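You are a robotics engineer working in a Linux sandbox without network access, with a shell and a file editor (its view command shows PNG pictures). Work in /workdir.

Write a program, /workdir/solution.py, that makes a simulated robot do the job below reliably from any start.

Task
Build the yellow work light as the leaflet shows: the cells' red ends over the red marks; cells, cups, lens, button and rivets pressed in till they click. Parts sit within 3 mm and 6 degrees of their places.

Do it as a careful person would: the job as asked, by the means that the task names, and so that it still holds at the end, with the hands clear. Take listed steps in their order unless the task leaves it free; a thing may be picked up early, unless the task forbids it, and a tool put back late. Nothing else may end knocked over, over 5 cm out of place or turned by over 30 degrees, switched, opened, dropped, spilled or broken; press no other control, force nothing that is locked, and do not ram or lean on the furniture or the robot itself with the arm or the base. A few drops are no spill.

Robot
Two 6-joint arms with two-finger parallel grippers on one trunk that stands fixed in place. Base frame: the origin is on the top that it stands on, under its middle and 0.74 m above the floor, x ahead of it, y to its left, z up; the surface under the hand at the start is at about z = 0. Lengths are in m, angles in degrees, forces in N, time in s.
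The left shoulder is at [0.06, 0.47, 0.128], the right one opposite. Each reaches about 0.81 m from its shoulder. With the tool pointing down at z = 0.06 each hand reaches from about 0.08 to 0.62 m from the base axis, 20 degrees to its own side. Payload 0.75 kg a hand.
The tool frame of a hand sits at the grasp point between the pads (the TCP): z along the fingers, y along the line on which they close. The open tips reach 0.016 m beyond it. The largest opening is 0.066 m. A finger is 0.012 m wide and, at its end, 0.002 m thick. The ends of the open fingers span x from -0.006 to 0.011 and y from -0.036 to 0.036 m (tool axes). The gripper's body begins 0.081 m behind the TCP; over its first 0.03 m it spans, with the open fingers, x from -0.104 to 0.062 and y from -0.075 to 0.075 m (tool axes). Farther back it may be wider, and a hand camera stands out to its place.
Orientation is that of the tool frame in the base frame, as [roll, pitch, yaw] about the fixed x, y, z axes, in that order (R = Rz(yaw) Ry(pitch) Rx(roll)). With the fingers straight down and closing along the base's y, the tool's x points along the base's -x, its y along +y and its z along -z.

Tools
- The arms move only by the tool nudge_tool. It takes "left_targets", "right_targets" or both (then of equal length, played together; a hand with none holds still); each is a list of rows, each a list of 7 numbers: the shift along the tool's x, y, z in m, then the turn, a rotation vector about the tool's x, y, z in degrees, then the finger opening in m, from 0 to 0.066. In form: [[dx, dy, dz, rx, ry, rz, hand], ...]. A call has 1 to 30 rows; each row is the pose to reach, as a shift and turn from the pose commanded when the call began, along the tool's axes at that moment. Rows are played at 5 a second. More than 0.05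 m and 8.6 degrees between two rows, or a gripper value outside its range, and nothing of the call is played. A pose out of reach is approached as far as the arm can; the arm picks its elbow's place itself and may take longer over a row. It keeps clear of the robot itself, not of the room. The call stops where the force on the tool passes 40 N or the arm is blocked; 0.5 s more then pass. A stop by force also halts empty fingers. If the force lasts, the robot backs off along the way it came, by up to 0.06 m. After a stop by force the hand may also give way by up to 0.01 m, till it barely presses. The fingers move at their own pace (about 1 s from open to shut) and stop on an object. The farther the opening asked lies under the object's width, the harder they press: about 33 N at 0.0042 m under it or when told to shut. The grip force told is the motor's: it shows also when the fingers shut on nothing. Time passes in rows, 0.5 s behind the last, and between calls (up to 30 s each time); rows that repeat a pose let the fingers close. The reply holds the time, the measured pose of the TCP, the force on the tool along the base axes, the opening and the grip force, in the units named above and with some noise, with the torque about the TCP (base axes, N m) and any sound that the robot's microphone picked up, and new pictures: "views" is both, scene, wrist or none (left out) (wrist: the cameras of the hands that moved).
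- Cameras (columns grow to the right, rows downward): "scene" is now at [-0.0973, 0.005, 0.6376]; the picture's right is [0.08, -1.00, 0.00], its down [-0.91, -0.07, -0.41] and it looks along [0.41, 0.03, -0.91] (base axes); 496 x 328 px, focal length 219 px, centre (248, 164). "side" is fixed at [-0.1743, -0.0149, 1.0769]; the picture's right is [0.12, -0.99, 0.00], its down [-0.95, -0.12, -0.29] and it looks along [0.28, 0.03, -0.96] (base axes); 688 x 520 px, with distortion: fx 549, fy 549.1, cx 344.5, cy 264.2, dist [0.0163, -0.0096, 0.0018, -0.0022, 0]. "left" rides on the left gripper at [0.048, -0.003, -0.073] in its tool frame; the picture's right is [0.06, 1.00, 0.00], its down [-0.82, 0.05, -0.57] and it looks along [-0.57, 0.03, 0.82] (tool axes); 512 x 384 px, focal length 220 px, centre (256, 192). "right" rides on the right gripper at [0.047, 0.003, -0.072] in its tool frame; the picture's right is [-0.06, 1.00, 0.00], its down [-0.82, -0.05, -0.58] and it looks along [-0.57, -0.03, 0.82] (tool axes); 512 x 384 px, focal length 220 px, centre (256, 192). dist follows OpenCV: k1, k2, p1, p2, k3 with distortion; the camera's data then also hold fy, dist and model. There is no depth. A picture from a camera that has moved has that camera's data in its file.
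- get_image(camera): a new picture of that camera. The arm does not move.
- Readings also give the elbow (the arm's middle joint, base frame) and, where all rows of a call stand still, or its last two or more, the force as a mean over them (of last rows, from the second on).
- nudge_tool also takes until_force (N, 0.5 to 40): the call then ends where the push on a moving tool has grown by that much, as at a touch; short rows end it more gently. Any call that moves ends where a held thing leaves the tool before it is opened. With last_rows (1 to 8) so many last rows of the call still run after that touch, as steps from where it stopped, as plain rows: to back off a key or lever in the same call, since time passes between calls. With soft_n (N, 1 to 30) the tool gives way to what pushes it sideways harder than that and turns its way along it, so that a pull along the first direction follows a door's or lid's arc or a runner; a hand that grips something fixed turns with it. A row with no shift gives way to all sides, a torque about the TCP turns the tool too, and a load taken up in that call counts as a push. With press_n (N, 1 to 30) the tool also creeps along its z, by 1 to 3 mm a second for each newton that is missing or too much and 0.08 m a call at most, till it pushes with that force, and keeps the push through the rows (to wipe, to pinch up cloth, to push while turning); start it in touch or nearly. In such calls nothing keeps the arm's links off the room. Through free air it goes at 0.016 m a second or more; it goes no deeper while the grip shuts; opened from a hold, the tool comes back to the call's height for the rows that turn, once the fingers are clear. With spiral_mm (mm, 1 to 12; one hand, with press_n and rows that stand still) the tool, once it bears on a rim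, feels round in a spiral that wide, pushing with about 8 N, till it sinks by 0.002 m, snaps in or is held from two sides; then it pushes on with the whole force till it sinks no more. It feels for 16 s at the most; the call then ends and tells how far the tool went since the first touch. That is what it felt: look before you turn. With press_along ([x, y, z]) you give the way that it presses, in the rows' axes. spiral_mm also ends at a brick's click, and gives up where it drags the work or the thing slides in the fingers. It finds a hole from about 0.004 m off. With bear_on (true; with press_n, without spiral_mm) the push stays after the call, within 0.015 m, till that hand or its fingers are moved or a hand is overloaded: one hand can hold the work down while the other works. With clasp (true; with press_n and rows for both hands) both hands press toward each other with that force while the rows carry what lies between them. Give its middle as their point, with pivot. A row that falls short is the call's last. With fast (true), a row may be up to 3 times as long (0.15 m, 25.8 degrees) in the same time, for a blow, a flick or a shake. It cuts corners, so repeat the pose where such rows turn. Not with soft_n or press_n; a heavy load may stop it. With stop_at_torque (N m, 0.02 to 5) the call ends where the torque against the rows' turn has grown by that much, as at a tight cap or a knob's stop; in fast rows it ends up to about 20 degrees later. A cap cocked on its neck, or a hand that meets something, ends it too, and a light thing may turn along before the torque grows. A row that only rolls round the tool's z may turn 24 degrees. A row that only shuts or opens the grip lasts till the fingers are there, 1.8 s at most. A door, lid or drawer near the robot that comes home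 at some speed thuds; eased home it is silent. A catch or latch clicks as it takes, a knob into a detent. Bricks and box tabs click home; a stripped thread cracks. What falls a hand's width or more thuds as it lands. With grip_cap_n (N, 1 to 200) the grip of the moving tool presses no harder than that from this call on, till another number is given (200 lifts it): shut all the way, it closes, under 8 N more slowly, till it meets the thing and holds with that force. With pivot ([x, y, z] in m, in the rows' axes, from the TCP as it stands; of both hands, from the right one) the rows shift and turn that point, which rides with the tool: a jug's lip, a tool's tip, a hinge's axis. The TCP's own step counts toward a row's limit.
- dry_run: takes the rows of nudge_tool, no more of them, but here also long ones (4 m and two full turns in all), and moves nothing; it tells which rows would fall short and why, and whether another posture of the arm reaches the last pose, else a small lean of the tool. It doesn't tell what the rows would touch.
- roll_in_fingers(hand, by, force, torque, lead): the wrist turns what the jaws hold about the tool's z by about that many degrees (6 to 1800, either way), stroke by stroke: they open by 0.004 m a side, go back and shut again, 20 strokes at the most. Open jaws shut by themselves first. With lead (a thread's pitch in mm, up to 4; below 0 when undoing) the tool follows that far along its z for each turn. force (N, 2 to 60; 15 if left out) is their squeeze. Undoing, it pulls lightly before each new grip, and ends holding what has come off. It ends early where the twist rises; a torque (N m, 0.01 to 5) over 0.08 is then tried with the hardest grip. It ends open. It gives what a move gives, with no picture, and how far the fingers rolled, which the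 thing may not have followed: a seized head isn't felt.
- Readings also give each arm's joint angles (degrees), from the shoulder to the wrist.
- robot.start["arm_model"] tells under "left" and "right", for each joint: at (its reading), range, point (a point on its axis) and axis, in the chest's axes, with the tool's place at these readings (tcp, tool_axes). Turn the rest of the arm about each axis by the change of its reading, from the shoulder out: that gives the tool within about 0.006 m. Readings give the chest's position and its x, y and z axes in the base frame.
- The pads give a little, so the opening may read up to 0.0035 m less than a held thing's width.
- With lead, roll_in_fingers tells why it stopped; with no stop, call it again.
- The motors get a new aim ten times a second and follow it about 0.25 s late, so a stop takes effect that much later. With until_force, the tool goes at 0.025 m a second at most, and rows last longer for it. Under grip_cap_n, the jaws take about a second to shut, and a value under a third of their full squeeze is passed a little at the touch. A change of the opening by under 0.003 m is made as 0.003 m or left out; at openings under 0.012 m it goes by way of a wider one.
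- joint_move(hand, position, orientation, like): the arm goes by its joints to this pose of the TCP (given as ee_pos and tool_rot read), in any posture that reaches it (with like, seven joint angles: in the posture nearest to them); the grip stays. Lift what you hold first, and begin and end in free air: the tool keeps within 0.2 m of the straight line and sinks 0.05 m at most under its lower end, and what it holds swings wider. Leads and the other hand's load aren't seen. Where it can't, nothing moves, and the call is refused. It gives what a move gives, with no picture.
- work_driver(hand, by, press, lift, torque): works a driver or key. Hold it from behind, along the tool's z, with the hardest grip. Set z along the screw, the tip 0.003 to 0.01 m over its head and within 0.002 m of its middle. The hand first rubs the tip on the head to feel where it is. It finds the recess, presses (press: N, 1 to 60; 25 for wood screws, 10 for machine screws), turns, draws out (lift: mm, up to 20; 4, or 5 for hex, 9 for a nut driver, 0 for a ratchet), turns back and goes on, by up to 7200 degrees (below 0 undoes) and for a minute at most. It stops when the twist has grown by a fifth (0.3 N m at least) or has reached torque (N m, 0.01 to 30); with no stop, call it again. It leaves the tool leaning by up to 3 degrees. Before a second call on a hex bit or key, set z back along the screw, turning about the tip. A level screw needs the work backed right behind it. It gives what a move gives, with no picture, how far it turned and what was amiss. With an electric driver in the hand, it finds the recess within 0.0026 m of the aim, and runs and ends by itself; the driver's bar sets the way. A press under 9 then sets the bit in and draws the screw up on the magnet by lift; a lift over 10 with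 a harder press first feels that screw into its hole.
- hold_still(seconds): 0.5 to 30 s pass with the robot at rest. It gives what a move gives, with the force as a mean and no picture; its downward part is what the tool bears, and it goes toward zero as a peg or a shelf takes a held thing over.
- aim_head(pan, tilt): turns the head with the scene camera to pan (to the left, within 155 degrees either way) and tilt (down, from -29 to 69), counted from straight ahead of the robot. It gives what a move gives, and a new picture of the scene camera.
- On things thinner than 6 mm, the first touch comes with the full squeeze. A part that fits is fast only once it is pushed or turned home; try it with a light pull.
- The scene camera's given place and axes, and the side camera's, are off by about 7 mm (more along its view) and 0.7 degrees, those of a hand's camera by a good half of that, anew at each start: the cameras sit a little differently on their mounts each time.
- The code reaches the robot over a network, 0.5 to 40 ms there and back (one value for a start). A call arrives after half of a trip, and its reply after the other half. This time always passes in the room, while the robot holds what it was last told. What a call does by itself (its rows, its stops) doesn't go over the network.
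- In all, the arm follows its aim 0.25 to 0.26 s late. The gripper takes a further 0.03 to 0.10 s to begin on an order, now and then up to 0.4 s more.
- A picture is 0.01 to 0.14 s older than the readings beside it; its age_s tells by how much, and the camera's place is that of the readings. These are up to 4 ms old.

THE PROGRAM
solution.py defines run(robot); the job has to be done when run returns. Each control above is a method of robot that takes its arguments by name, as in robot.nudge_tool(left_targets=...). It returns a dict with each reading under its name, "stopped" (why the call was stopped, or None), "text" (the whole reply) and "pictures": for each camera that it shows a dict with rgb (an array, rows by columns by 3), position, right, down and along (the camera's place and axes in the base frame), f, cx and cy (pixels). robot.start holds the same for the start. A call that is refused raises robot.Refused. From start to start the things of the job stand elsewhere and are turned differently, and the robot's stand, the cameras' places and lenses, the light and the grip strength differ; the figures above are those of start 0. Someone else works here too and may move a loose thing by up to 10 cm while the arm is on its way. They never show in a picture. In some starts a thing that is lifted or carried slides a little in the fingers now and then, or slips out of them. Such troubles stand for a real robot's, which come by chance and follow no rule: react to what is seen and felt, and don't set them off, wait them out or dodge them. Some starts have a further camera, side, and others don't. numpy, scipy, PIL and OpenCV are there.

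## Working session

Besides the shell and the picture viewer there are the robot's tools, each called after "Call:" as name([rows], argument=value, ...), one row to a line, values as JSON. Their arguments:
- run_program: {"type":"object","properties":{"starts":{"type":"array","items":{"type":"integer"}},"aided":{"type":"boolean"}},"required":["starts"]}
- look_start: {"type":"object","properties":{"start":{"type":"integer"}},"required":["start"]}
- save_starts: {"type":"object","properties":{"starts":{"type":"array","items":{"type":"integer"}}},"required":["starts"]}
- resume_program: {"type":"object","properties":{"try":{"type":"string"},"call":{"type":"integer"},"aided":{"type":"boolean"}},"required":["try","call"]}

Start 0 reads:
time: 0.0
left_ee_pos: [0.3378, 0.1001, 0.2112]
left_tool_rot: [179.4, -0.6, 179.6]
left_force: [-0.3, 0.2, 0.5]
left_torque: [-0.01, -0.02, 0.0]
left_opening: 0.066
left_grasp_force: 0.1
left_joint angles: [53.1, 21.8, 0.0, 63.1, 0.1, 96.0, 52.6]
left_elbow: [0.1602, 0.3369, 0.384]
right_ee_pos: [0.3067, -0.1738, 0.2776]
right_tool_rot: [-179.4, -0.5, 179.9]
right_force: [-0.2, 0.2, 0.0]
right_torque: [0.02, -0.05, 0.0]
right_opening: 0.066
right_grasp_force: 0.0
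right_joint angles: [50.2, 6.7, 0.0, 72.2, 0.0, 102.0, 50.2]
right_elbow: [0.1199, -0.398, 0.4188]
chest position: [-0.0, -0.0, 0.1281]
chest axes: [[1.0, 0.0, 0.0], [0.0, 1.0, 0.0], [0.0, 0.0, 1.0]]
head pan, tilt: [4.6, 65.9]
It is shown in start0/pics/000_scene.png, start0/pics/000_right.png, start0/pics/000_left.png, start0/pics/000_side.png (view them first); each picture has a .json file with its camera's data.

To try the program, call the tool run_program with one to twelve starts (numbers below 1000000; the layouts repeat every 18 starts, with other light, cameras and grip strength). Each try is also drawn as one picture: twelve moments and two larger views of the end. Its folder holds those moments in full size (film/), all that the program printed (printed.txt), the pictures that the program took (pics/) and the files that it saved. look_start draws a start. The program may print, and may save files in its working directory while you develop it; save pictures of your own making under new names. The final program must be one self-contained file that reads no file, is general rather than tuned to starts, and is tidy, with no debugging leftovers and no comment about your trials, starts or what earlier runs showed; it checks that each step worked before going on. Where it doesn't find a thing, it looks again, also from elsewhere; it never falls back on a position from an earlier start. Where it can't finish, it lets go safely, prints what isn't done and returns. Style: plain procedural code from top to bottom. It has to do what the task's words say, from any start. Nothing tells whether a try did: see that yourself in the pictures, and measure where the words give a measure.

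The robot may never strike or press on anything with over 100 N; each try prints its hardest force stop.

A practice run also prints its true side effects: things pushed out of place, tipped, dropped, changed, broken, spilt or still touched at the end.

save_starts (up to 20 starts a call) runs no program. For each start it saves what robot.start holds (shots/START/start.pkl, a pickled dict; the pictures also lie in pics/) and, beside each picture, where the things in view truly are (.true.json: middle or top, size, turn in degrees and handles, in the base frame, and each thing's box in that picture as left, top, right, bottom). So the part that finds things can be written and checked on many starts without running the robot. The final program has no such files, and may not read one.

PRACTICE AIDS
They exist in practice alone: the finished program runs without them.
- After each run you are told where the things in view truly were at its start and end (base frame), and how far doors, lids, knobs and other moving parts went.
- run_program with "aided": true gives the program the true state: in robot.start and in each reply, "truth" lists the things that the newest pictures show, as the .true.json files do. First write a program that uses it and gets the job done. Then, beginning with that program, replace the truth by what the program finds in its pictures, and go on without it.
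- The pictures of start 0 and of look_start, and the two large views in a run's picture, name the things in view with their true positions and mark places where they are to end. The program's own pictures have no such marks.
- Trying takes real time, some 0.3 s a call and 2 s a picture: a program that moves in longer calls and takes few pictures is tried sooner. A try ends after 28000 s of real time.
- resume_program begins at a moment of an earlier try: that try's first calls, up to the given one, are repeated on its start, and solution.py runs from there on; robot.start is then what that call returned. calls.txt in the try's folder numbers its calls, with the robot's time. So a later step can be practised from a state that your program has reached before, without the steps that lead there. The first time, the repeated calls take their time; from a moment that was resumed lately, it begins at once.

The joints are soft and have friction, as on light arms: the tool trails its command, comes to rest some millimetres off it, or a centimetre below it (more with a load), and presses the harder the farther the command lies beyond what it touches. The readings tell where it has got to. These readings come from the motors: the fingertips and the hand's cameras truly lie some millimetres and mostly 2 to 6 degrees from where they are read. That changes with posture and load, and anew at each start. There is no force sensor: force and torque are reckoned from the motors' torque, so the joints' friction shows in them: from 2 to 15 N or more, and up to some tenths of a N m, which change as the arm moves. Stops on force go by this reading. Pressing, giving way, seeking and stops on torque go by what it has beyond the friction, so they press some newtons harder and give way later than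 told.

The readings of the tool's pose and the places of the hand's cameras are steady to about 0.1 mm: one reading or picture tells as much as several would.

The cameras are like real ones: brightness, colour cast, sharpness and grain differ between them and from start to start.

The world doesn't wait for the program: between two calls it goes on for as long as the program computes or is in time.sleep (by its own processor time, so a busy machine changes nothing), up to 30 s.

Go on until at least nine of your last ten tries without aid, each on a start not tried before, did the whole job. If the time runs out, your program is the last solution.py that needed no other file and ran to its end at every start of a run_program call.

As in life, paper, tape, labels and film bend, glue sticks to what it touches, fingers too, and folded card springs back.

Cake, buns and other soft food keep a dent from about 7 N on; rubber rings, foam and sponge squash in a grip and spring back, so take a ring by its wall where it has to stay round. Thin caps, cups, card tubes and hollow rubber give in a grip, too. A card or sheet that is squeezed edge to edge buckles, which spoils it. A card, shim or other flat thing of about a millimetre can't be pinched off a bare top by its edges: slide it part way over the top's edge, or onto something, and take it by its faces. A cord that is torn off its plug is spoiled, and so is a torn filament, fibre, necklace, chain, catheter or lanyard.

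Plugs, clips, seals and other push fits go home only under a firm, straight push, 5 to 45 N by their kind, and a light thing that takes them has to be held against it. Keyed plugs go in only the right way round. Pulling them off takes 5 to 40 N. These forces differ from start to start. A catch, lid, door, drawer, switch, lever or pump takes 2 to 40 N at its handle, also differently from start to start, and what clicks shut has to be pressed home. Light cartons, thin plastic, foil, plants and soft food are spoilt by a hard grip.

```bash
cd /workdir; ls -laR . | head -50; for f in start0/pics/*.json; do echo $f; cat $f; echo; done; nproc; python3 -V
```

```text
.:
total 16
drwxr-xr-x  4 agent agent 4096 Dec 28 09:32 .
drwxr-xr-x 22 root  root  4096 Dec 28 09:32 ..
drwxr-xr-x  2 agent agent 4096 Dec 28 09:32 pics
drwxr-xr-x  3 agent agent 4096 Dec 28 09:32 start0

./pics:
total 8
drwxr-xr-x 2 agent agent 4096 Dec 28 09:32 .
drwxr-xr-x 4 agent agent 4096 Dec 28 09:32 ..

./start0:
total 12
drwxr-xr-x 3 agent agent 4096 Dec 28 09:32 .
drwxr-xr-x 4 agent agent 4096 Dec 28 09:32 ..
drwxr-xr-x 2 agent agent 4096 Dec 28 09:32 pics

./start0/pics:
total 1400
drwxr-xr-x 2 agent agent   4096 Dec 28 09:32 .
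drwxr-xr-x 3 agent agent   4096 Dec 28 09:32 ..
-rw-r--r-- 1 agent agent    197 Jan  1  1970 000_left.json
-rw-r--r-- 1 agent agent 300371 Jan  1  1970 000_left.png
-rw-r--r-- 1 agent agent    196 Jan  1  1970 000_right.json
-rw-r--r-- 1 agent agent 285147 Jan  1  1970 000_right.png
-rw-r--r-- 1 agent agent    196 Jan  1  1970 000_scene.json
-rw-r--r-- 1 agent agent 250415 Jan  1  1970 000_scene.png
-rw-r--r-- 1 agent agent    276 Jan  1  1970 000_side.json
-rw-r--r-- 1 agent agent 562581 Jan  1  1970 000_side.png
start0/pics/000_left.json
{"position": [0.2905, 0.0968, 0.2844], "right": [-0.0529, 0.9985, 0.0116], "down": [0.8235, 0.0371, 0.5662], "along": [0.565, 0.0395, -0.8242], "f": 219.8, "cx": 256.0, "cy": 192.0, "age_s": 0.095}
start0/pics/000_right.json
{"position": [0.26, -0.1698, 0.35], "right": [0.0611, 0.9981, -0.0112], "down": [0.8215, -0.0438, 0.5685], "along": [0.5669, -0.044, -0.8226], "f": 219.8, "cx": 256.0, "cy": 192.0, "age_s": 0.078}
start0/pics/000_scene.json
{"position": [-0.0973, 0.005, 0.6376], "right": [0.0798, -0.9968, 0.0], "down": [-0.9101, -0.0729, -0.408], "along": [0.4067, 0.0326, -0.913], "f": 219.2, "cx": 248.0, "cy": 164.0, "age_s": 0.098}
start0/pics/000_side.json
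{"position": [-0.1743, -0.0149, 1.0769], "right": [0.121, -0.9927, 0.0], "down": [-0.951, -0.1159, -0.2868], "along": [0.2847, 0.0347, -0.958], "f": 549.0, "cx": 344.5, "cy": 264.2, "fy": 549.1, "dist": [0.0163, -0.0096, 0.0018, -0.0022, 0], "model": "radial", "age_s": 0.092}
2
Python 3.13.15
```

View /workdir/start0/pics/000_scene.png

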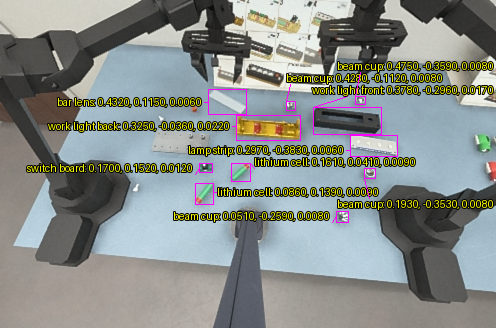

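View /workdir/start0/pics/000_right.png

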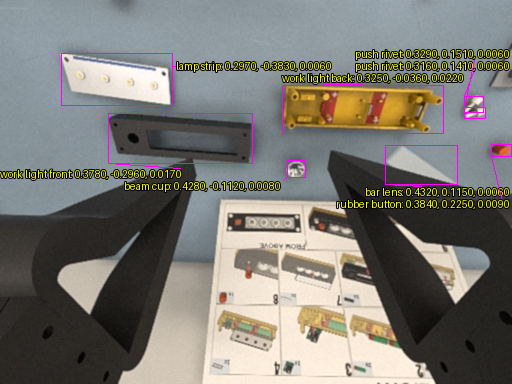

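View /workdir/start0/pics/000_left.png

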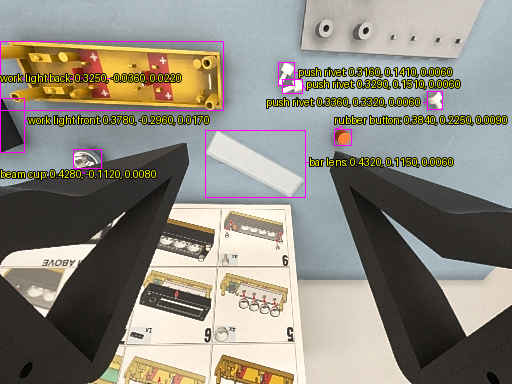

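View /workdir/start0/pics/000_side.png

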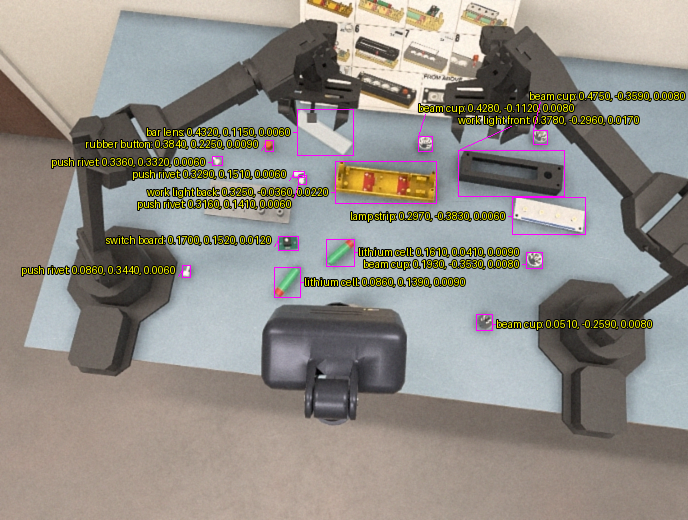

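Call:
save_starts(starts=[0,1,2,3,4,5,6,7,8,9,10,11,12,13,14,15,16,17])

```text
shots/0: start.pkl, pics/000_scene.true.json, pics/000_right.true.json, pics/000_left.true.json, pics/000_side.true.json
shots/1: start.pkl, pics/000_scene.true.json, pics/000_right.true.json, pics/000_left.true.json, pics/000_side.true.json
shots/2: start.pkl, pics/000_scene.true.json, pics/000_right.true.json, pics/000_left.true.json, pics/000_side.true.json
shots/3: start.pkl, pics/000_scene.true.json, pics/000_right.true.json, pics/000_left.true.json, pics/000_side.true.json
shots/4: start.pkl, pics/000_scene.true.json, pics/000_right.true.json, pics/000_left.true.json, pics/000_side.true.json
shots/5: start.pkl, pics/000_scene.true.json, pics/000_right.true.json, pics/000_left.true.json, pics/000_side.true.json
shots/6: start.pkl, pics/000_scene.true.json, pics/000_right.true.json, pics/000_left.true.json, pics/000_side.true.json
shots/7: start.pkl, pics/000_scene.true.json, pics/000_right.true.json, pics/000_left.true.json, pics/000_side.true.json
shots/8: start.pkl, pics/000_scene.true.json, pics/000_right.true.json, pics/000_left.true.json, pics/000_side.true.json
shots/9: start.pkl, pics/000_scene.true.json, pics/000_right.true.json, pics/000_left.true.json, pics/000_side.true.json
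shots/10: start.pkl, pics/000_scene.true.json, pics/000_right.true.json, pics/000_left.true.json, pics/000_side.true.json
shots/11: start.pkl, pics/000_scene.true.json, pics/000_right.true.json, pics/000_left.true.json, pics/000_side.true.json
shots/12: start.pkl, pics/000_scene.true.json, pics/000_right.true.json, pics/000_left.true.json, pics/000_side.true.json
shots/13: start.pkl, pics/000_scene.true.json, pics/000_right.true.json, pics/000_left.true.json, pics/000_side.true.json
shots/14: start.pkl, pics/000_scene.true.json, pics/000_right.true.json, pics/000_left.true.json, pics/000_side.true.json
shots/15: start.pkl, pics/000_scene.true.json, pics/000_right.true.json, pics/000_left.true.json, pics/000_side.true.json
shots/16: start.pkl, pics/000_scene.true.json, pics/000_right.true.json, pics/000_left.true.json, pics/000_side.true.json
shots/17: start.pkl, pics/000_scene.true.json, pics/000_right.true.json, pics/000_left.true.json, pics/000_side.true.json
```

```bash
cd /workdir; ls -R shots/0; cat shots/0/pics/000_side.true.json; echo; python3 -c "
import pickle
d=pickle.load(open('shots/0/start.pkl','rb'))
for k,v in d.items():
    if k=='pictures':
        for c,p in v.items(): print(c,{a:(b.shape if hasattr(b,'shape') and a=='rgb' else b) for a,b in p.items()})
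    else: print(k,repr(v))
"; pip list 2>/dev/null; which gcc g++ cc; free -g
```

```text
shots/0:
pics
start.pkl

shots/0/pics:
000_left.json
000_left.png
000_left.true.json
000_right.json
000_right.png
000_right.true.json
000_scene.json
000_scene.png
000_scene.true.json
000_side.json
000_side.png
000_side.true.json
{"time_s": 0.0, "things": [{"name": "work light back", "centre": [0.325, -0.036, 0.022], "size": [0.21, 0.056, 0.045], "yaw": -90.0, "tilt": 0, "foot_top_z": [0.0, 0.045], "box": [335, 161, 436, 203]}, {"name": "switch board", "centre": [0.17, 0.152, 0.012], "size": [0.028, 0.04, 0.024], "yaw": -168.0, "tilt": 0, "foot_top_z": [0.0, 0.024], "box": [278, 236, 298, 250]}, {"name": "lamp strip", "centre": [0.297, -0.383, 0.006], "size": [0.144, 0.048, 0.012], "yaw": 84.0, "tilt": 0, "foot_top_z": [0.0, 0.013], "box": [512, 197, 585, 234]}, {"name": "work light front", "centre": [0.378, -0.296, 0.017], "size": [0.21, 0.056, 0.034], "yaw": -93.0, "tilt": 0, "foot_top_z": [0.0, 0.034], "box": [458, 150, 564, 196]}, {"name": "lithium cell", "centre": [0.161, 0.041, 0.009], "size": [0.065, 0.018, 0.018], "yaw": -40.0, "tilt": 0, "foot_top_z": [0.0, 0.018], "box": [326, 239, 354, 266]}, {"name": "lithium cell", "centre": [0.086, 0.139, 0.009], "size": [0.065, 0.018, 0.018], "yaw": 151.0, "tilt": 0, "foot_top_z": [0.0, 0.018], "box": [274, 267, 300, 297]}, {"name": "beam cup", "centre": [0.428, -0.112, 0.008], "size": [0.03, 0.029, 0.016], "yaw": -114.0, "tilt": 0, "foot_top_z": [0.0, 0.016], "box": [418, 136, 432, 151]}, {"name": "beam cup", "centre": [0.475, -0.359, 0.008], "size": [0.03, 0.029, 0.016], "yaw": -175.0, "tilt": 0, "foot_top_z": [0.0, 0.016], "box": [533, 130, 547, 144]}, {"name": "beam cup", "centre": [0.193, -0.353, 0.008], "size": [0.03, 0.029, 0.016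], "yaw": 179.0, "tilt": 0, "foot_top_z": [0.0, 0.016], "box": [526, 252, 542, 268]}, {"name": "beam cup", "centre": [0.051, -0.259, 0.008], "size": [0.03, 0.029, 0.016], "yaw": -10.0, "tilt": 0, "foot_top_z": [0.0, 0.016], "box": [476, 314, 492, 330]}, {"name": "bar lens", "centre": [0.432, 0.115, 0.006], "size": [0.142, 0.036, 0.011], "yaw": 61.0, "tilt": 0, "foot_top_z": [0.0, 0.011], "box": [297, 109, 353, 155]}, {"name": "rubber button", "centre": [0.384, 0.225, 0.009], "size": [0.016, 0.016, 0.018], "yaw": 130.0, "tilt": 0, "foot_top_z": [0.0, 0.018], "box": [265, 140, 273, 151]}, {"name": "push rivet", "centre": [0.086, 0.344, 0.006], "size": [0.012, 0.012, 0.023], "yaw": 54.0, "tilt": 90, "foot_top_z": [0.0, 0.012], "box": [182, 265, 190, 277]}, {"name": "push rivet", "centre": [0.336, 0.332, 0.006], "size": [0.012, 0.012, 0.023], "yaw": -4.0, "tilt": 90, "foot_top_z": [0.0, 0.012], "box": [212, 156, 222, 165]}, {"name": "push rivet", "centre": [0.316, 0.141, 0.006], "size": [0.012, 0.012, 0.023], "yaw": -116.0, "tilt": 90, "foot_top_z": [-0.003, 0.015], "box": [298, 175, 306, 184]}, {"name": "push rivet", "centre": [0.329, 0.151, 0.006], "size": [0.012, 0.012, 0.023], "yaw": 24.0, "tilt": 90, "foot_top_z": [-0.002, 0.014], "box": [293, 171, 304, 177]}]}
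stopped None
text 'time: 0.0\nleft_ee_pos: [0.3378, 0.1001, 0.2112]\nleft_tool_rot: [179.4, -0.6, 179.6]\nleft_force: [-0.3, 0.2, 0.5]\nleft_torque: [-0.01, -0.02, 0.0]\nleft_opening: 0.066\nleft_grasp_force: 0.1\nleft_joint angles: [53.1, 21.8, 0.0, 63.1, 0.1, 96.0, 52.6]\nleft_elbow: [0.1602, 0.3369, 0.384]\nright_ee_pos: [0.3067, -0.1738, 0.2776]\nright_tool_rot: [-179.4, -0.5, 179.9]\nright_force: [-0.2, 0.2, 0.0]\nright_torque: [0.02, -0.05, 0.0]\nright_opening: 0.066\nright_grasp_force: 0.0\nright_joint angles: [50.2, 6.7, 0.0, 72.2, 0.0, 102.0, 50.2]\nright_elbow: [0.1199, -0.398, 0.4188]\nchest position: [-0.0, -0.0, 0.1281]\nchest axes: [[1.0, 0.0, 0.0], [0.0, 1.0, 0.0], [0.0, 0.0, 1.0]]\nhead pan, tilt: [4.6, 65.9]'
time 0.0
left_ee_pos [0.3378, 0.1001, 0.2112]
left_tool_rot [179.4, -0.6, 179.6]
left_force [-0.3, 0.2, 0.5]
left_torque [-0.01, -0.02, 0.0]
left_opening 0.066
left_grasp_force 0.1
left_joint angles [53.1, 21.8, 0.0, 63.1, 0.1, 96.0, 52.6]
left_elbow [0.1602, 0.3369, 0.384]
right_ee_pos [0.3067, -0.1738, 0.2776]
right_tool_rot [-179.4, -0.5, 179.9]
right_force [-0.2, 0.2, 0.0]
right_torque [0.02, -0.05, 0.0]
right_opening 0.066
right_grasp_force 0.0
right_joint angles [50.2, 6.7, 0.0, 72.2, 0.0, 102.0, 50.2]
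right_elbow [0.1199, -0.398, 0.4188]
chest position [-0.0, -0.0, 0.1281]
chest axes [[1.0, 0.0, 0.0], [0.0, 1.0, 0.0], [0.0, 0.0, 1.0]]
head pan, tilt [4.6, 65.9]
scene {'position': array([-0.0973,  0.005 ,  0.6376]), 'right': array([ 0.0798, -0.9968,  0.    ]), 'down': array([-0.9101, -0.0729, -0.408 ]), 'along': array([ 0.4067,  0.0326, -0.913 ]), 'f': 219.2, 'cx': 248.0, 'cy': 164.0, 'age_s': 0.098, 'rgb': (328, 496, 3)}
right {'position': array([ 0.26  , -0.1698,  0.35  ]), 'right': array([ 0.0611,  0.9981, -0.0112]), 'down': array([ 0.8215, -0.0438,  0.5685]), 'along': array([ 0.5669, -0.044 , -0.8226]), 'f': 219.8, 'cx': 256.0, 'cy': 192.0, 'age_s': 0.078, 'rgb': (384, 512, 3)}
left {'position': array([0.2905, 0.0968, 0.2844]), 'right': array([-0.0529,  0.9985,  0.0116]), 'down': array([0.8235, 0.0371, 0.5662]), 'along': array([ 0.565 ,  0.0395, -0.8242]), 'f': 219.8, 'cx': 256.0, 'cy': 192.0, 'age_s': 0.095, 'rgb': (384, 512, 3)}
side {'position': array([-0.1743, -0.0149,  1.0769]), 'right': array([ 0.121 , -0.9927,  0.    ]), 'down': array([-0.951 , -0.1159, -0.2868]), 'along': array([ 0.2847,  0.0347, -0.958 ]), 'f': 549.0, 'cx': 344.5, 'cy': 264.2, 'fy': 549.1, 'dist': array([ 0.0163, -0.0096,  0.0018, -0.0022,  0.    ]), 'model': 'radial', 'age_s': 0.092, 'rgb': (520, 688, 3)}
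arm_model {'left': {'at': [53.07, 21.84, 0.0, 63.08, 0.14, 96.0, 52.62], 'range': [[-175.0, 175.0], [-104.0, 70.0], [0.0, 0.0], [2.0, 178.0], [-175.0, 175.0], [-105.0, 126.0], [-175.0, 175.0]], 'point': [[0.06, 0.47, -0.048], [0.06, 0.47, 0.0], [0.06, 0.47, 0.0], [0.1603, 0.3366, 0.2564], [0.28, 0.1774, 0.2741], [0.3398, 0.0978, 0.2829], [0.3386, 0.0989, 0.1782]], 'axis': [[0.0, 0.0, -1.0], [0.7993, 0.6009, 0.0], [0.0, 0.0, 0.0], [0.7993, 0.6009, 0.0], [-0.5985, 0.7962, -0.0886], [0.7995, 0.6007, -0.0024], [0.0115, -0.0114, 0.9999]], 'slides': [False, False, False, False, False, False, False], 'tcp': [0.3376, 0.1, 0.0832], 'tool_axes': [[-0.9999, 0.0071, 0.0108], [0.0072, 0.9999, 0.0113], [-0.0107, 0.0114, -0.9999]]}, 'right': {'at': [50.19, 6.65, 0.0, 72.2, 0.01, 101.95, 50.23], 'range': [[-175.0, 175.0], [-104.0, 70.0], [0.0, 0.0], [2.0, 178.0], [-175.0, 175.0], [-105.0, 126.0], [-175.0, 175.0]], 'point': [[0.06, -0.47, -0.048], [0.06, -0.47, 0.0], [0.06, -0.47, 0.0], [0.1201, -0.3979, 0.2911], [0.2458, -0.2471, 0.3298], [0.3086, -0.1718, 0.3491], [0.3076, -0.1729, 0.2444]], 'axis': [[0.0, 0.0, 1.0], [-0.7682, 0.6402, 0.0], [0.0, 0.0, 0.0], [-0.7682, 0.6402, 0.0], [0.6282, 0.7537, 0.1933], [-0.7682, 0.6402, 0.0002], [-0.0091, -0.0106, -0.9999]], 'slides': [False, False, False, False, False, False, False], 'tcp': [0.3068, -0.1739, 0.1494], 'tool_axes': [[-1.0, 0.0015, 0.0083], [0.0014, 0.9999, -0.0107], [-0.0083, -0.0106, -0.9999]]}}
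               total        used        free      shared  buff/cache   available
Mem:               3           0           3           0           0           3
Swap:              0           0           0which: no gcc in (/usr/local/sbin:/usr/local/bin:/usr/sbin:/usr/bin:/sbin:/bin)
which: no g++ in (/usr/local/sbin:/usr/local/bin:/usr/sbin:/usr/bin:/sbin:/bin)
which: no cc in (/usr/local/sbin:/usr/local/bin:/usr/sbin:/usr/bin:/sbin:/bin)
```

View /workdir/v/a.png

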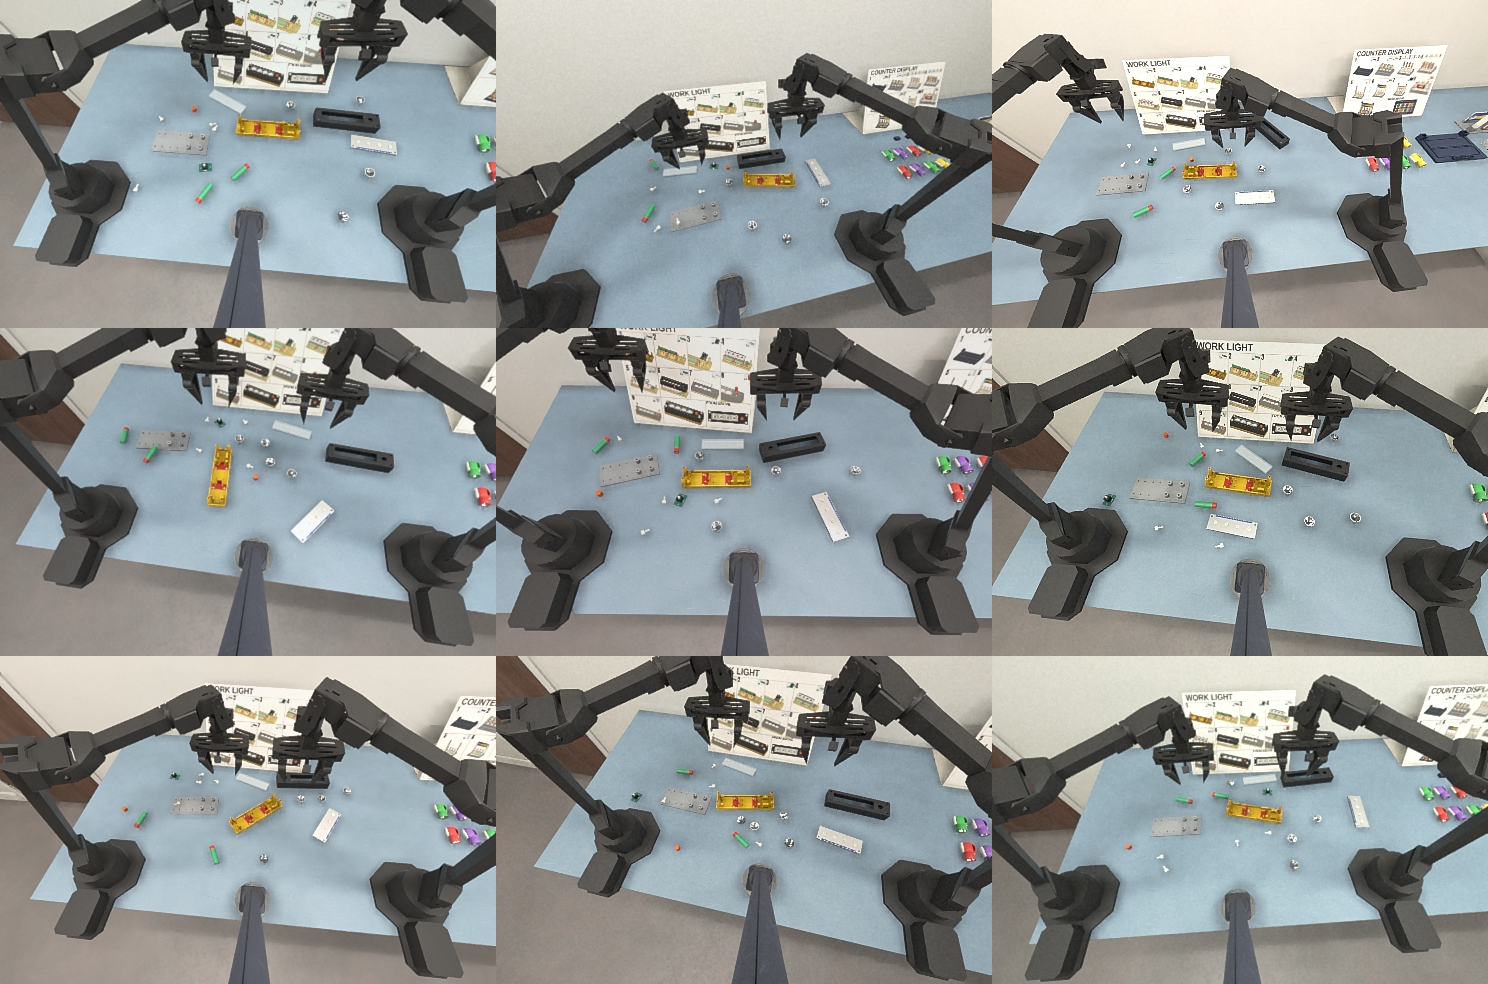

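View /workdir/v/b.png

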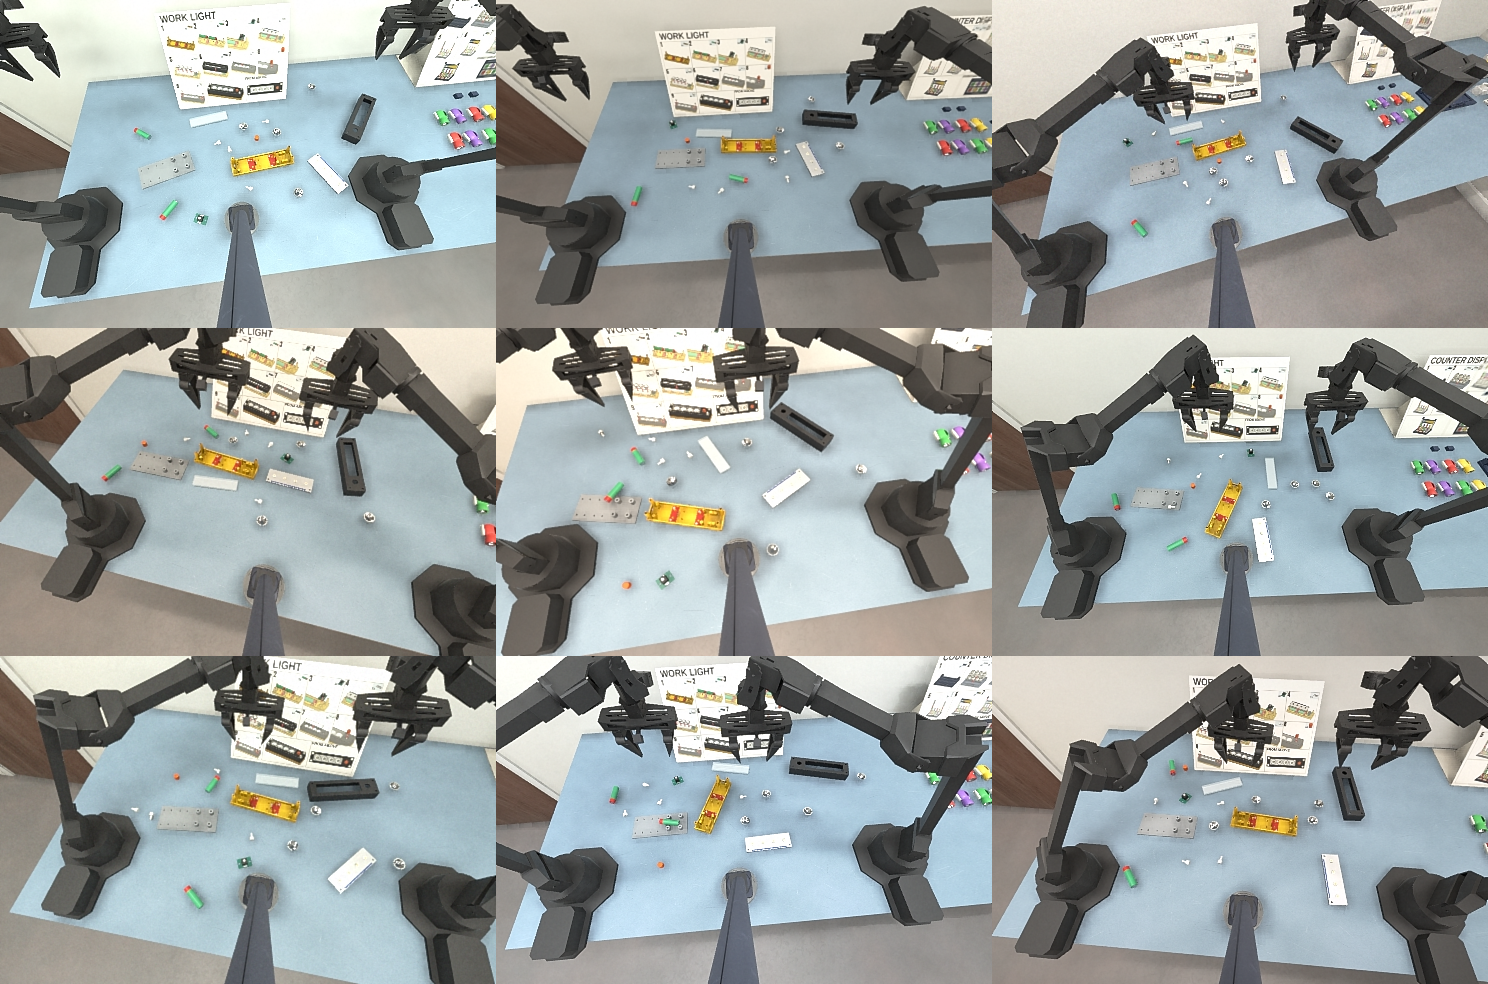

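```bash
cd /workdir; cat > tools/truth.py <<'E'
import json,glob
def truth(s):
    out=[]
    for f in sorted(glob.glob(f'/workdir/shots/{s}/pics/*.true.json')):
        for t in json.load(open(f))['things']:
            if not any(o['name']==t['name'] and o['centre']==t['centre'] for o in out): out.append(t)
    return sorted(out,key=lambda t:t['name'])
E
python3 -c "
import sys; sys.path.insert(0,'tools')
from truth import *
import collections
D=collections.defaultdict(list)
for s in range(18):
    for t in truth(s): D[t['name']].append((s,t))
for n,l in D.items():
    print('==',n,l[0][1]['size'],len(l), set(k for s,t in l for k in t))
    print(' | '.join('%d:%d,%d,%d y%d t%d'%(s,*[round(c*1000) for c in t['centre']],t['yaw'],t['tilt']) for s,t in l))
"
```

```text
== bar lens [0.142, 0.036, 0.011] 18 {'box', 'centre', 'tilt', 'size', 'name', 'yaw', 'foot_top_z'}
0:432,115,6 y61 t0 | 1:493,144,6 y-94 t0 | 2:472,166,6 y-82 t0 | 3:472,-84,6 y-104 t0 | 4:409,75,6 y-89 t0 | 5:400,21,6 y54 t0 | 6:473,37,6 y69 t0 | 7:434,161,6 y76 t0 | 8:506,-123,6 y95 t0 | 9:390,84,6 y-81 t0 | 10:407,89,6 y85 t0 | 11:472,68,6 y-87 t0 | 12:272,209,6 y95 t0 | 13:335,37,6 y-155 t0 | 14:329,-146,6 y179 t0 | 15:372,-6,6 y-88 t0 | 16:447,1,6 y78 t0 | 17:423,105,6 y-68 t0
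== beam cup [0.03, 0.029, 0.016] 72 {'box', 'centre', 'tilt', 'size', 'name', 'yaw', 'foot_top_z'}
0:428,-112,8 y-114 t0 | 0:475,-359,8 y-175 t0 | 0:193,-353,8 y179 t0 | 0:51,-259,8 y-10 t0 | 1:187,-103,8 y-22 t0 | 1:384,-52,8 y-5 t0 | 1:220,-388,8 y120 t0 | 1:118,-204,8 y-44 t0 | 2:166,43,8 y-5 t0 | 2:243,160,8 y149 t0 | 2:409,-5,8 y141 t0 | 2:304,-132,8 y138 t0 | 3:394,7,8 y61 t0 | 3:398,99,8 y42 t0 | 3:282,-92,8 y-140 t0 | 3:317,-19,8 y-71 t0 | 4:355,146,8 y-16 t0 | 4:301,-98,8 y-68 t0 | 4:116,77,8 y122 t0 | 4:305,-348,8 y-168 t0 | 5:182,-161,8 y-24 t0 | 5:518,-264,8 y-129 t0 | 5:208,-295,8 y109 t0 | 5:283,-97,8 y-121 t0 | 6:392,-162,8 y-89 t0 | 6:134,-27,8 y122 t0 | 6:401,-242,8 y-171 t0 | 6:449,-348,8 y142 t0 | 7:143,-76,8 y143 t0 | 7:180,48,8 y86 t0 | 7:193,98,8 y91 t0 | 7:241,-46,8 y-95 t0 | 8:485,3,8 y-22 t0 | 8:119,-190,8 y-67 t0 | 8:291,-312,8 y47 t0 | 8:215,-203,8 y-113 t0 | 9:335,-43,8 y-149 t0 | 9:295,-160,8 y-145 t0 | 9:64,-188,8 y73 t0 | 9:491,-340,8 y-77 t0 | 10:265,-130,8 y-53 t0 | 10:402,-175,8 y106 t0 | 10:562,-340,8 y-62 t0 | 10:312,-394,8 y-140 t0 | 11:232,-4,8 y4 t0 | 11:177,-31,8 y-150 t0 | 11:530,-405,8 y71 t0 | 11:248,-151,8 y-26 t0 | 12:176,39,8 y-48 t0 | 12:449,198,8 y109 t0 | 12:485,-35,8 y90 t0 | 12:257,-260,8 y-178 t0 | 13:210,-393,8 y160 t0 | 13:252,166,8 y-151 t0 | 13:356,-72,8 y-80 t0 | 13:14,-88,8 y72 t0 | 14:268,-310,8 y106 t0 | 14:188,-111,8 y-28 t0 | 14:267,-228,8 y152 t0 | 14:213,-351,8 y17 t0 | 15:150,-77,8 y159 t0 | 15:275,-136,8 y-131 t0 | 15:146,-367,8 y102 t0 | 15:408,-380,8 y102 t0 | 16:212,-35,8 y56 t0 | 16:355,-477,8 y-22 t0 | 16:311,-119,8 y-45 t0 | 16:228,-249,8 y-176 t0 | 17:366,-230,8 y-142 t0 | 17:253,111,8 y29 t0 | 17:365,-19,8 y-176 t0 | 17:298,-204,8 y1 t0
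== lamp strip [0.144, 0.048, 0.012] 18 {'box', 'centre', 'tilt', 'size', 'name', 'yaw', 'foot_top_z'}
0:297,-383,6 y84 t0 | 1:363,-432,6 y1 t0 | 2:189,-87,6 y-92 t0 | 3:132,-164,6 y141 t0 | 4:155,-246,6 y-163 t0 | 5:147,64,6 y-96 t0 | 6:289,-254,6 y149 t0 | 7:193,-239,6 y79 t0 | 8:318,-482,6 y-7 t0 | 9:121,-301,6 y-152 t0 | 10:268,-268,6 y-167 t0 | 11:186,-275,6 y172 t0 | 12:335,-19,6 y86 t0 | 13:186,-163,6 y-61 t0 | 14:67,-89,6 y-175 t0 | 15:111,-244,6 y138 t0 | 16:132,-101,6 y92 t0 | 17:114,-250,6 y2 t0
== lithium cell [0.065, 0.018, 0.018] 36 {'box', 'centre', 'tilt', 'size', 'name', 'yaw', 'foot_top_z'}
0:161,41,9 y-40 t0 | 0:86,139,9 y151 t0 | 1:312,254,9 y157 t0 | 1:551,255,9 y30 t0 | 2:176,310,9 y-67 t0 | 2:327,242,9 y-50 t0 | 3:360,509,9 y9 t94 | 3:293,389,12 y163 t12 | 4:403,228,9 y-175 t0 | 4:396,480,9 y-28 t134 | 5:208,153,9 y-89 t0 | 5:377,212,9 y-35 t0 | 6:248,436,9 y168 t0 | 6:136,139,9 y26 t0 | 7:363,368,9 y-86 t0 | 7:123,83,9 y56 t0 | 8:425,46,9 y74 t0 | 8:410,189,9 y-106 t0 | 9:352,326,9 y54 t0 | 9:60,221,9 y139 t67 | 10:154,342,9 y174 t0 | 10:199,-1,9 y-108 t0 | 11:401,82,9 y92 t0 | 11:94,266,9 y34 t0 | 12:229,545,9 y157 t0 | 12:475,285,9 y57 t0 | 13:360,271,9 y28 t0 | 13:242,332,14 y149 t62 | 14:218,430,9 y-155 t0 | 14:59,191,9 y-63 t0 | 15:320,201,9 y-19 t0 | 15:-34,164,9 y52 t0 | 16:228,215,15 y78 t0 | 16:360,424,9 y177 t0 | 17:71,325,9 y39 t0 | 17:491,301,9 y-162 t0
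== push rivet [0.012, 0.012, 0.023] 72 {'box', 'centre', 'tilt', 'size', 'name', 'yaw', 'foot_top_z'}
0:86,344,6 y54 t90 | 0:336,332,6 y-4 t90 | 0:316,141,6 y-116 t90 | 0:329,151,6 y24 t90 | 1:246,220,6 y-169 t90 | 1:257,149,12 y16 t90 | 1:368,59,6 y-150 t90 | 1:423,247,6 y-113 t90 | 2:482,426,6 y137 t90 | 2:456,310,6 y67 t90 | 2:387,429,6 y43 t90 | 2:398,372,6 y24 t90 | 3:295,46,6 y-160 t90 | 3:476,233,6 y58 t90 | 3:486,91,6 y-10 t90 | 3:336,231,6 y41 t90 | 4:198,238,6 y60 t90 | 4:428,429,6 y-29 t90 | 4:200,77,6 y-121 t90 | 4:102,274,6 y-154 t90 | 5:85,93,6 y127 t90 | 5:423,142,6 y-15 t90 | 5:441,210,6 y-60 t90 | 5:121,277,6 y-104 t90 | 6:448,261,6 y45 t90 | 6:490,260,6 y21 t90 | 6:459,188,6 y98 t90 | 6:328,320,12 y121 t90 | 7:317,242,6 y23 t90 | 7:218,397,12 y-3 t90 | 7:123,23,6 y157 t90 | 7:413,265,6 y64 t90 | 8:178,252,6 y168 t90 | 8:246,-123,6 y135 t90 | 8:212,-11,6 y151 t90 | 8:136,229,6 y52 t90 | 9:252,17,6 y47 t90 | 9:352,-128,6 y130 t90 | 9:101,-34,6 y10 t90 | 9:281,58,6 y21 t90 | 10:157,62,6 y-137 t90 | 10:178,160,6 y166 t90 | 10:302,-189,6 y-135 t90 | 10:188,-173,6 y143 t90 | 11:467,-92,6 y72 t90 | 11:126,33,6 y-105 t90 | 11:210,102,6 y142 t90 | 11:477,200,6 y55 t90 | 12:424,360,6 y-151 t90 | 12:504,162,6 y66 t90 | 12:240,64,6 y141 t90 | 12:465,69,6 y106 t90 | 13:470,395,6 y-113 t90 | 13:421,229,6 y23 t90 | 13:345,113,6 y-61 t90 | 13:330,201,6 y93 t90 | 14:323,136,6 y13 t90 | 14:191,224,12 y-94 t90 | 14:417,50,6 y28 t90 | 14:396,265,6 y124 t90 | 15:380,200,6 y120 t90 | 15:175,360,6 y-81 t90 | 15:189,420,6 y29 t90 | 15:161,44,6 y69 t90 | 16:317,258,6 y37 t90 | 16:396,316,6 y-19 t90 | 16:311,-37,6 y-123 t90 | 16:282,375,6 y71 t90 | 17:346,101,6 y20 t90 | 17:334,324,6 y91 t90 | 17:144,77,6 y43 t90 | 17:129,178,6 y125 t90
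== rubber button [0.016, 0.016, 0.018] 18 {'box', 'centre', 'tilt', 'size', 'name', 'yaw', 'foot_top_z'}
0:384,225,9 y130 t0 | 1:468,-62,9 y13 t0 | 2:383,151,9 y132 t0 | 3:255,23,9 y75 t0 | 4:216,434,9 y-98 t0 | 5:474,350,9 y174 t0 | 6:289,516,9 y12 t0 | 7:52,285,9 y-69 t0 | 8:221,365,9 y136 t0 | 9:283,-85,9 y137 t0 | 10:373,191,9 y-77 t0 | 11:272,-36,9 y-96 t0 | 12:368,495,9 y47 t0 | 13:-18,282,9 y97 t0 | 14:276,157,9 y-123 t0 | 15:329,327,9 y-36 t0 | 16:87,235,9 y151 t0 | 17:494,252,9 y-136 t0
== switch board [0.028, 0.04, 0.024] 18 {'box', 'centre', 'tilt', 'size', 'name', 'yaw', 'foot_top_z'}
0:170,152,12 y-168 t0 | 1:493,-3,12 y-18 t0 | 2:394,318,12 y-108 t0 | 3:471,184,12 y139 t0 | 4:201,191,12 y70 t0 | 5:197,463,12 y-99 t0 | 6:474,373,12 y173 t0 | 7:214,513,12 y-101 t0 | 8:436,-147,12 y-9 t0 | 9:22,125,12 y158 t0 | 10:464,260,12 y-71 t0 | 11:461,312,12 y123 t0 | 12:423,2,12 y-27 t0 | 13:-18,191,12 y32 t0 | 14:434,-72,12 y-84 t0 | 15:81,51,12 y-157 t0 | 16:407,203,12 y20 t0 | 17:361,227,12 y62 t0
== work light back [0.21, 0.056, 0.045] 18 {'box', 'centre', 'tilt', 'size', 'name', 'yaw', 'foot_top_z'}
0:325,-36,22 y-90 t0 | 1:362,-215,22 y-103 t0 | 2:316,74,22 y87 t0 | 3:244,138,22 y4 t0 | 4:272,86,22 y-89 t0 | 5:293,61,22 y-94 t0 | 6:309,9,22 y-50 t0 | 7:271,100,22 y-79 t0 | 8:336,-81,22 y-104 t0 | 9:186,-89,22 y-84 t0 | 10:335,-45,22 y-93 t0 | 11:338,-51,22 y-85 t0 | 12:353,195,22 y-97 t0 | 13:142,129,22 y-106 t0 | 14:180,36,22 y156 t0 | 15:272,20,22 y82 t0 | 16:286,68,22 y158 t0 | 17:279,-48,22 y85 t0
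== work light front [0.21, 0.056, 0.034] 18 {'box', 'centre', 'tilt', 'size', 'name', 'yaw', 'foot_top_z'}
0:378,-296,17 y-93 t0 | 1:480,-214,17 y-91 t0 | 2:507,-198,17 y32 t0 | 3:372,-312,17 y-95 t0 | 4:390,-155,17 y104 t0 | 5:389,-186,17 y-103 t0 | 6:485,-170,17 y94 t0 | 7:337,-293,17 y-95 t0 | 8:494,-320,17 y-85 t0 | 9:316,-476,17 y143 t0 | 10:442,-385,17 y80 t0 | 11:289,-452,17 y-143 t0 | 12:430,-200,17 y-171 t0 | 13:391,-254,17 y40 t0 | 14:434,-365,17 y-1 t0 | 15:362,-214,17 y-77 t0 | 16:404,-327,17 y76 t0 | 17:421,-332,17 y3 t0
```

Call:
look_start(start=10)

```text
time: 0.0
left_ee_pos: [0.3957, 0.4691, 0.2287]
left_tool_rot: [179.9, -0.8, -180.0]
left_force: [0.3, -0.3, 0.0]
left_torque: [0.04, 0.04, 0.01]
left_opening: 0.066
left_grasp_force: 0.0
left_joint angles: [0.2, -4.0, 0.0, 94.5, -0.1, 90.3, 0.1]
left_elbow: [0.0988, 0.4701, 0.4308]
right_ee_pos: [0.3258, -0.366, 0.2347]
right_tool_rot: [-179.6, -0.8, -179.9]
right_force: [-0.2, 0.2, -0.2]
right_torque: [0.02, -0.04, -0.04]
right_opening: 0.066
right_grasp_force: 0.0
right_joint angles: [21.4, -13.4, 0.0, 103.2, 0.0, 91.1, 21.3]
right_elbow: [0.0491, -0.4738, 0.4338]
chest position: [0.0001, -0.0, 0.128]
chest axes: [[1.0, 0.0, 0.0], [0.0, 1.0, 0.0], [0.0, 0.0, 1.0]]
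head pan, tilt: [-3.1, 60.5]
pictures: runs/002_start10/pics/000_scene.png, runs/002_start10/pics/000_right.png, runs/002_start10/pics/000_left.png, runs/002_start10/pics/000_side.png
```

View /workdir/runs/002_start10/pics/000_side.png

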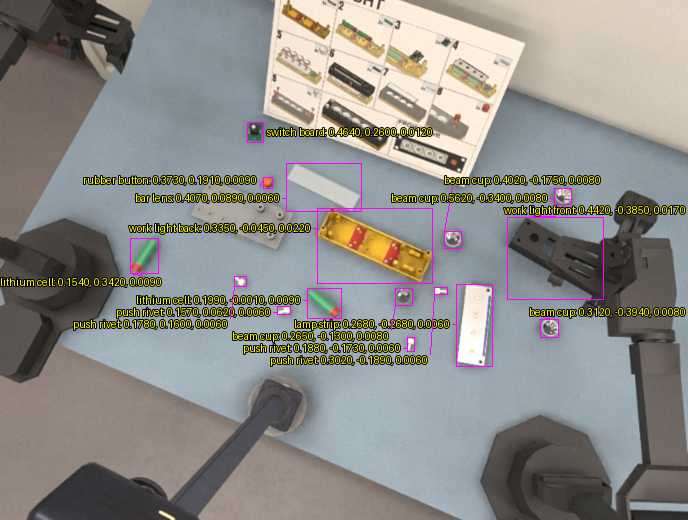

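```bash
cd /workdir; python3 tools/mont.py v/a.png 1 5 crop=230,0,530,170 shots/10/pics/000_side.png; python3 - <<'E'
import pickle
for s in range(18):
    d=pickle.load(open(f'shots/{s}/start.pkl','rb'))
    print(s,[(c,round(p['f'])) for c,p in d['pictures'].items()], d['pictures']['scene']['position'], d['left_ee_pos'],d['right_ee_pos'],d['head pan, tilt'])
E
```

```text
0 [('scene', 219), ('right', 220), ('left', 220), ('side', 549)] [-0.0973  0.005   0.6376] [0.3378, 0.1001, 0.2112] [0.3067, -0.1738, 0.2776] [4.6, 65.9]
1 [('scene', 196), ('right', 220), ('left', 220), ('side', 570)] [-0.0781 -0.0174  0.66  ] [0.3451, 0.0689, 0.2112] [0.3355, -0.2496, 0.2737] [-12.0, 48.5]
2 [('scene', 188), ('right', 220), ('left', 220), ('side', 648)] [-0.0843 -0.007   0.65  ] [0.3916, 0.3493, 0.2524] [0.2873, -0.0241, 0.211] [-5.2, 55.6]
3 [('scene', 222), ('right', 220), ('left', 220), ('side', 703)] [-0.0962  0.0074  0.6387] [0.3238, 0.1397, 0.2513] [0.3315, -0.1195, 0.2123] [6.7, 64.9]
4 [('scene', 232), ('right', 220), ('left', 220), ('side', 596)] [-9.370e-02  5.000e-04  6.403e-01] [0.3972, 0.2918, 0.2427] [0.3416, -0.0863, 0.2107] [0.5, 63.5]
5 [('scene', 233), ('right', 220), ('left', 220), ('side', 703)] [-0.0909  0.0076  0.6433] [0.3159, 0.1571, 0.2382] [0.3348, -0.1098, 0.2109] [6.3, 61.0]
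6 [('scene', 196), ('right', 220), ('left', 220), ('side', 570)] [-0.0888  0.0066  0.6453] [0.3325, 0.1164, 0.2123] [0.2719, -0.0972, 0.2623] [5.4, 59.3]
7 [('scene', 200), ('right', 220), ('left', 220), ('side', 656)] [-0.0955  0.0139  0.6401] [0.3106, 0.168, 0.2479] [0.2747, -0.0875, 0.2667] [12.2, 63.7]
8 [('scene', 201), ('right', 220), ('left', 220), ('side', 660)] [-0.0883 -0.0052  0.6457] [0.333, 0.1157, 0.2111] [0.307, -0.174, 0.2501] [-4.1, 59.1]
9 [('scene', 203), ('right', 220), ('left', 220), ('side', 574)] [-0.097  -0.0082  0.6381] [0.3965, 0.4697, 0.2589] [0.3479, -0.4505, 0.2643] [-7.4, 65.5]
10 [('scene', 197), ('right', 220), ('left', 220), ('side', 636)] [-0.0901 -0.0038  0.6438] [0.3957, 0.4691, 0.2287] [0.3258, -0.366, 0.2347] [-3.1, 60.5]
11 [('scene', 186), ('right', 220), ('left', 220), ('side', 703)] [-0.0934 -0.0188  0.643 ] [0.344, 0.0762, 0.2106] [0.4185, -0.3787, 0.2573] [-15.7, 61.2]
12 [('scene', 242), ('right', 220), ('left', 220), ('side', 555)] [-0.0914  0.0154  0.6442] [0.3014, 0.1845, 0.2897] [0.3457, -0.0704, 0.2409] [12.7, 60.3]
13 [('scene', 238), ('right', 220), ('left', 220), ('side', 703)] [-0.0971 -0.0094  0.6382] [0.3908, 0.2442, 0.2127] [0.2787, -0.0744, 0.2512] [-8.4, 65.4]
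14 [('scene', 194), ('right', 220), ('left', 220), ('side', 642)] [-0.092  -0.0026  0.6419] [0.3444, 0.0744, 0.2375] [0.3266, -0.2599, 0.234] [-2.1, 62.1]
15 [('scene', 233), ('right', 220), ('left', 220), ('side', 631)] [-0.0954  0.0121  0.6399] [0.3437, 0.0786, 0.2114] [0.2938, -0.1953, 0.2714] [10.6, 63.8]
16 [('scene', 211), ('right', 220), ('left', 220), ('side', 676)] [-0.0959 -0.0059  0.6387] [0.3026, 0.1816, 0.261] [0.2813, -0.064, 0.243] [-5.2, 64.9]
17 [('scene', 230), ('right', 220), ('left', 220), ('side', 703)] [-0.0882  0.0059  0.6458] [0.3506, 0.0362, 0.2107] [0.2721, -0.2259, 0.3046] [4.7, 58.9]
```

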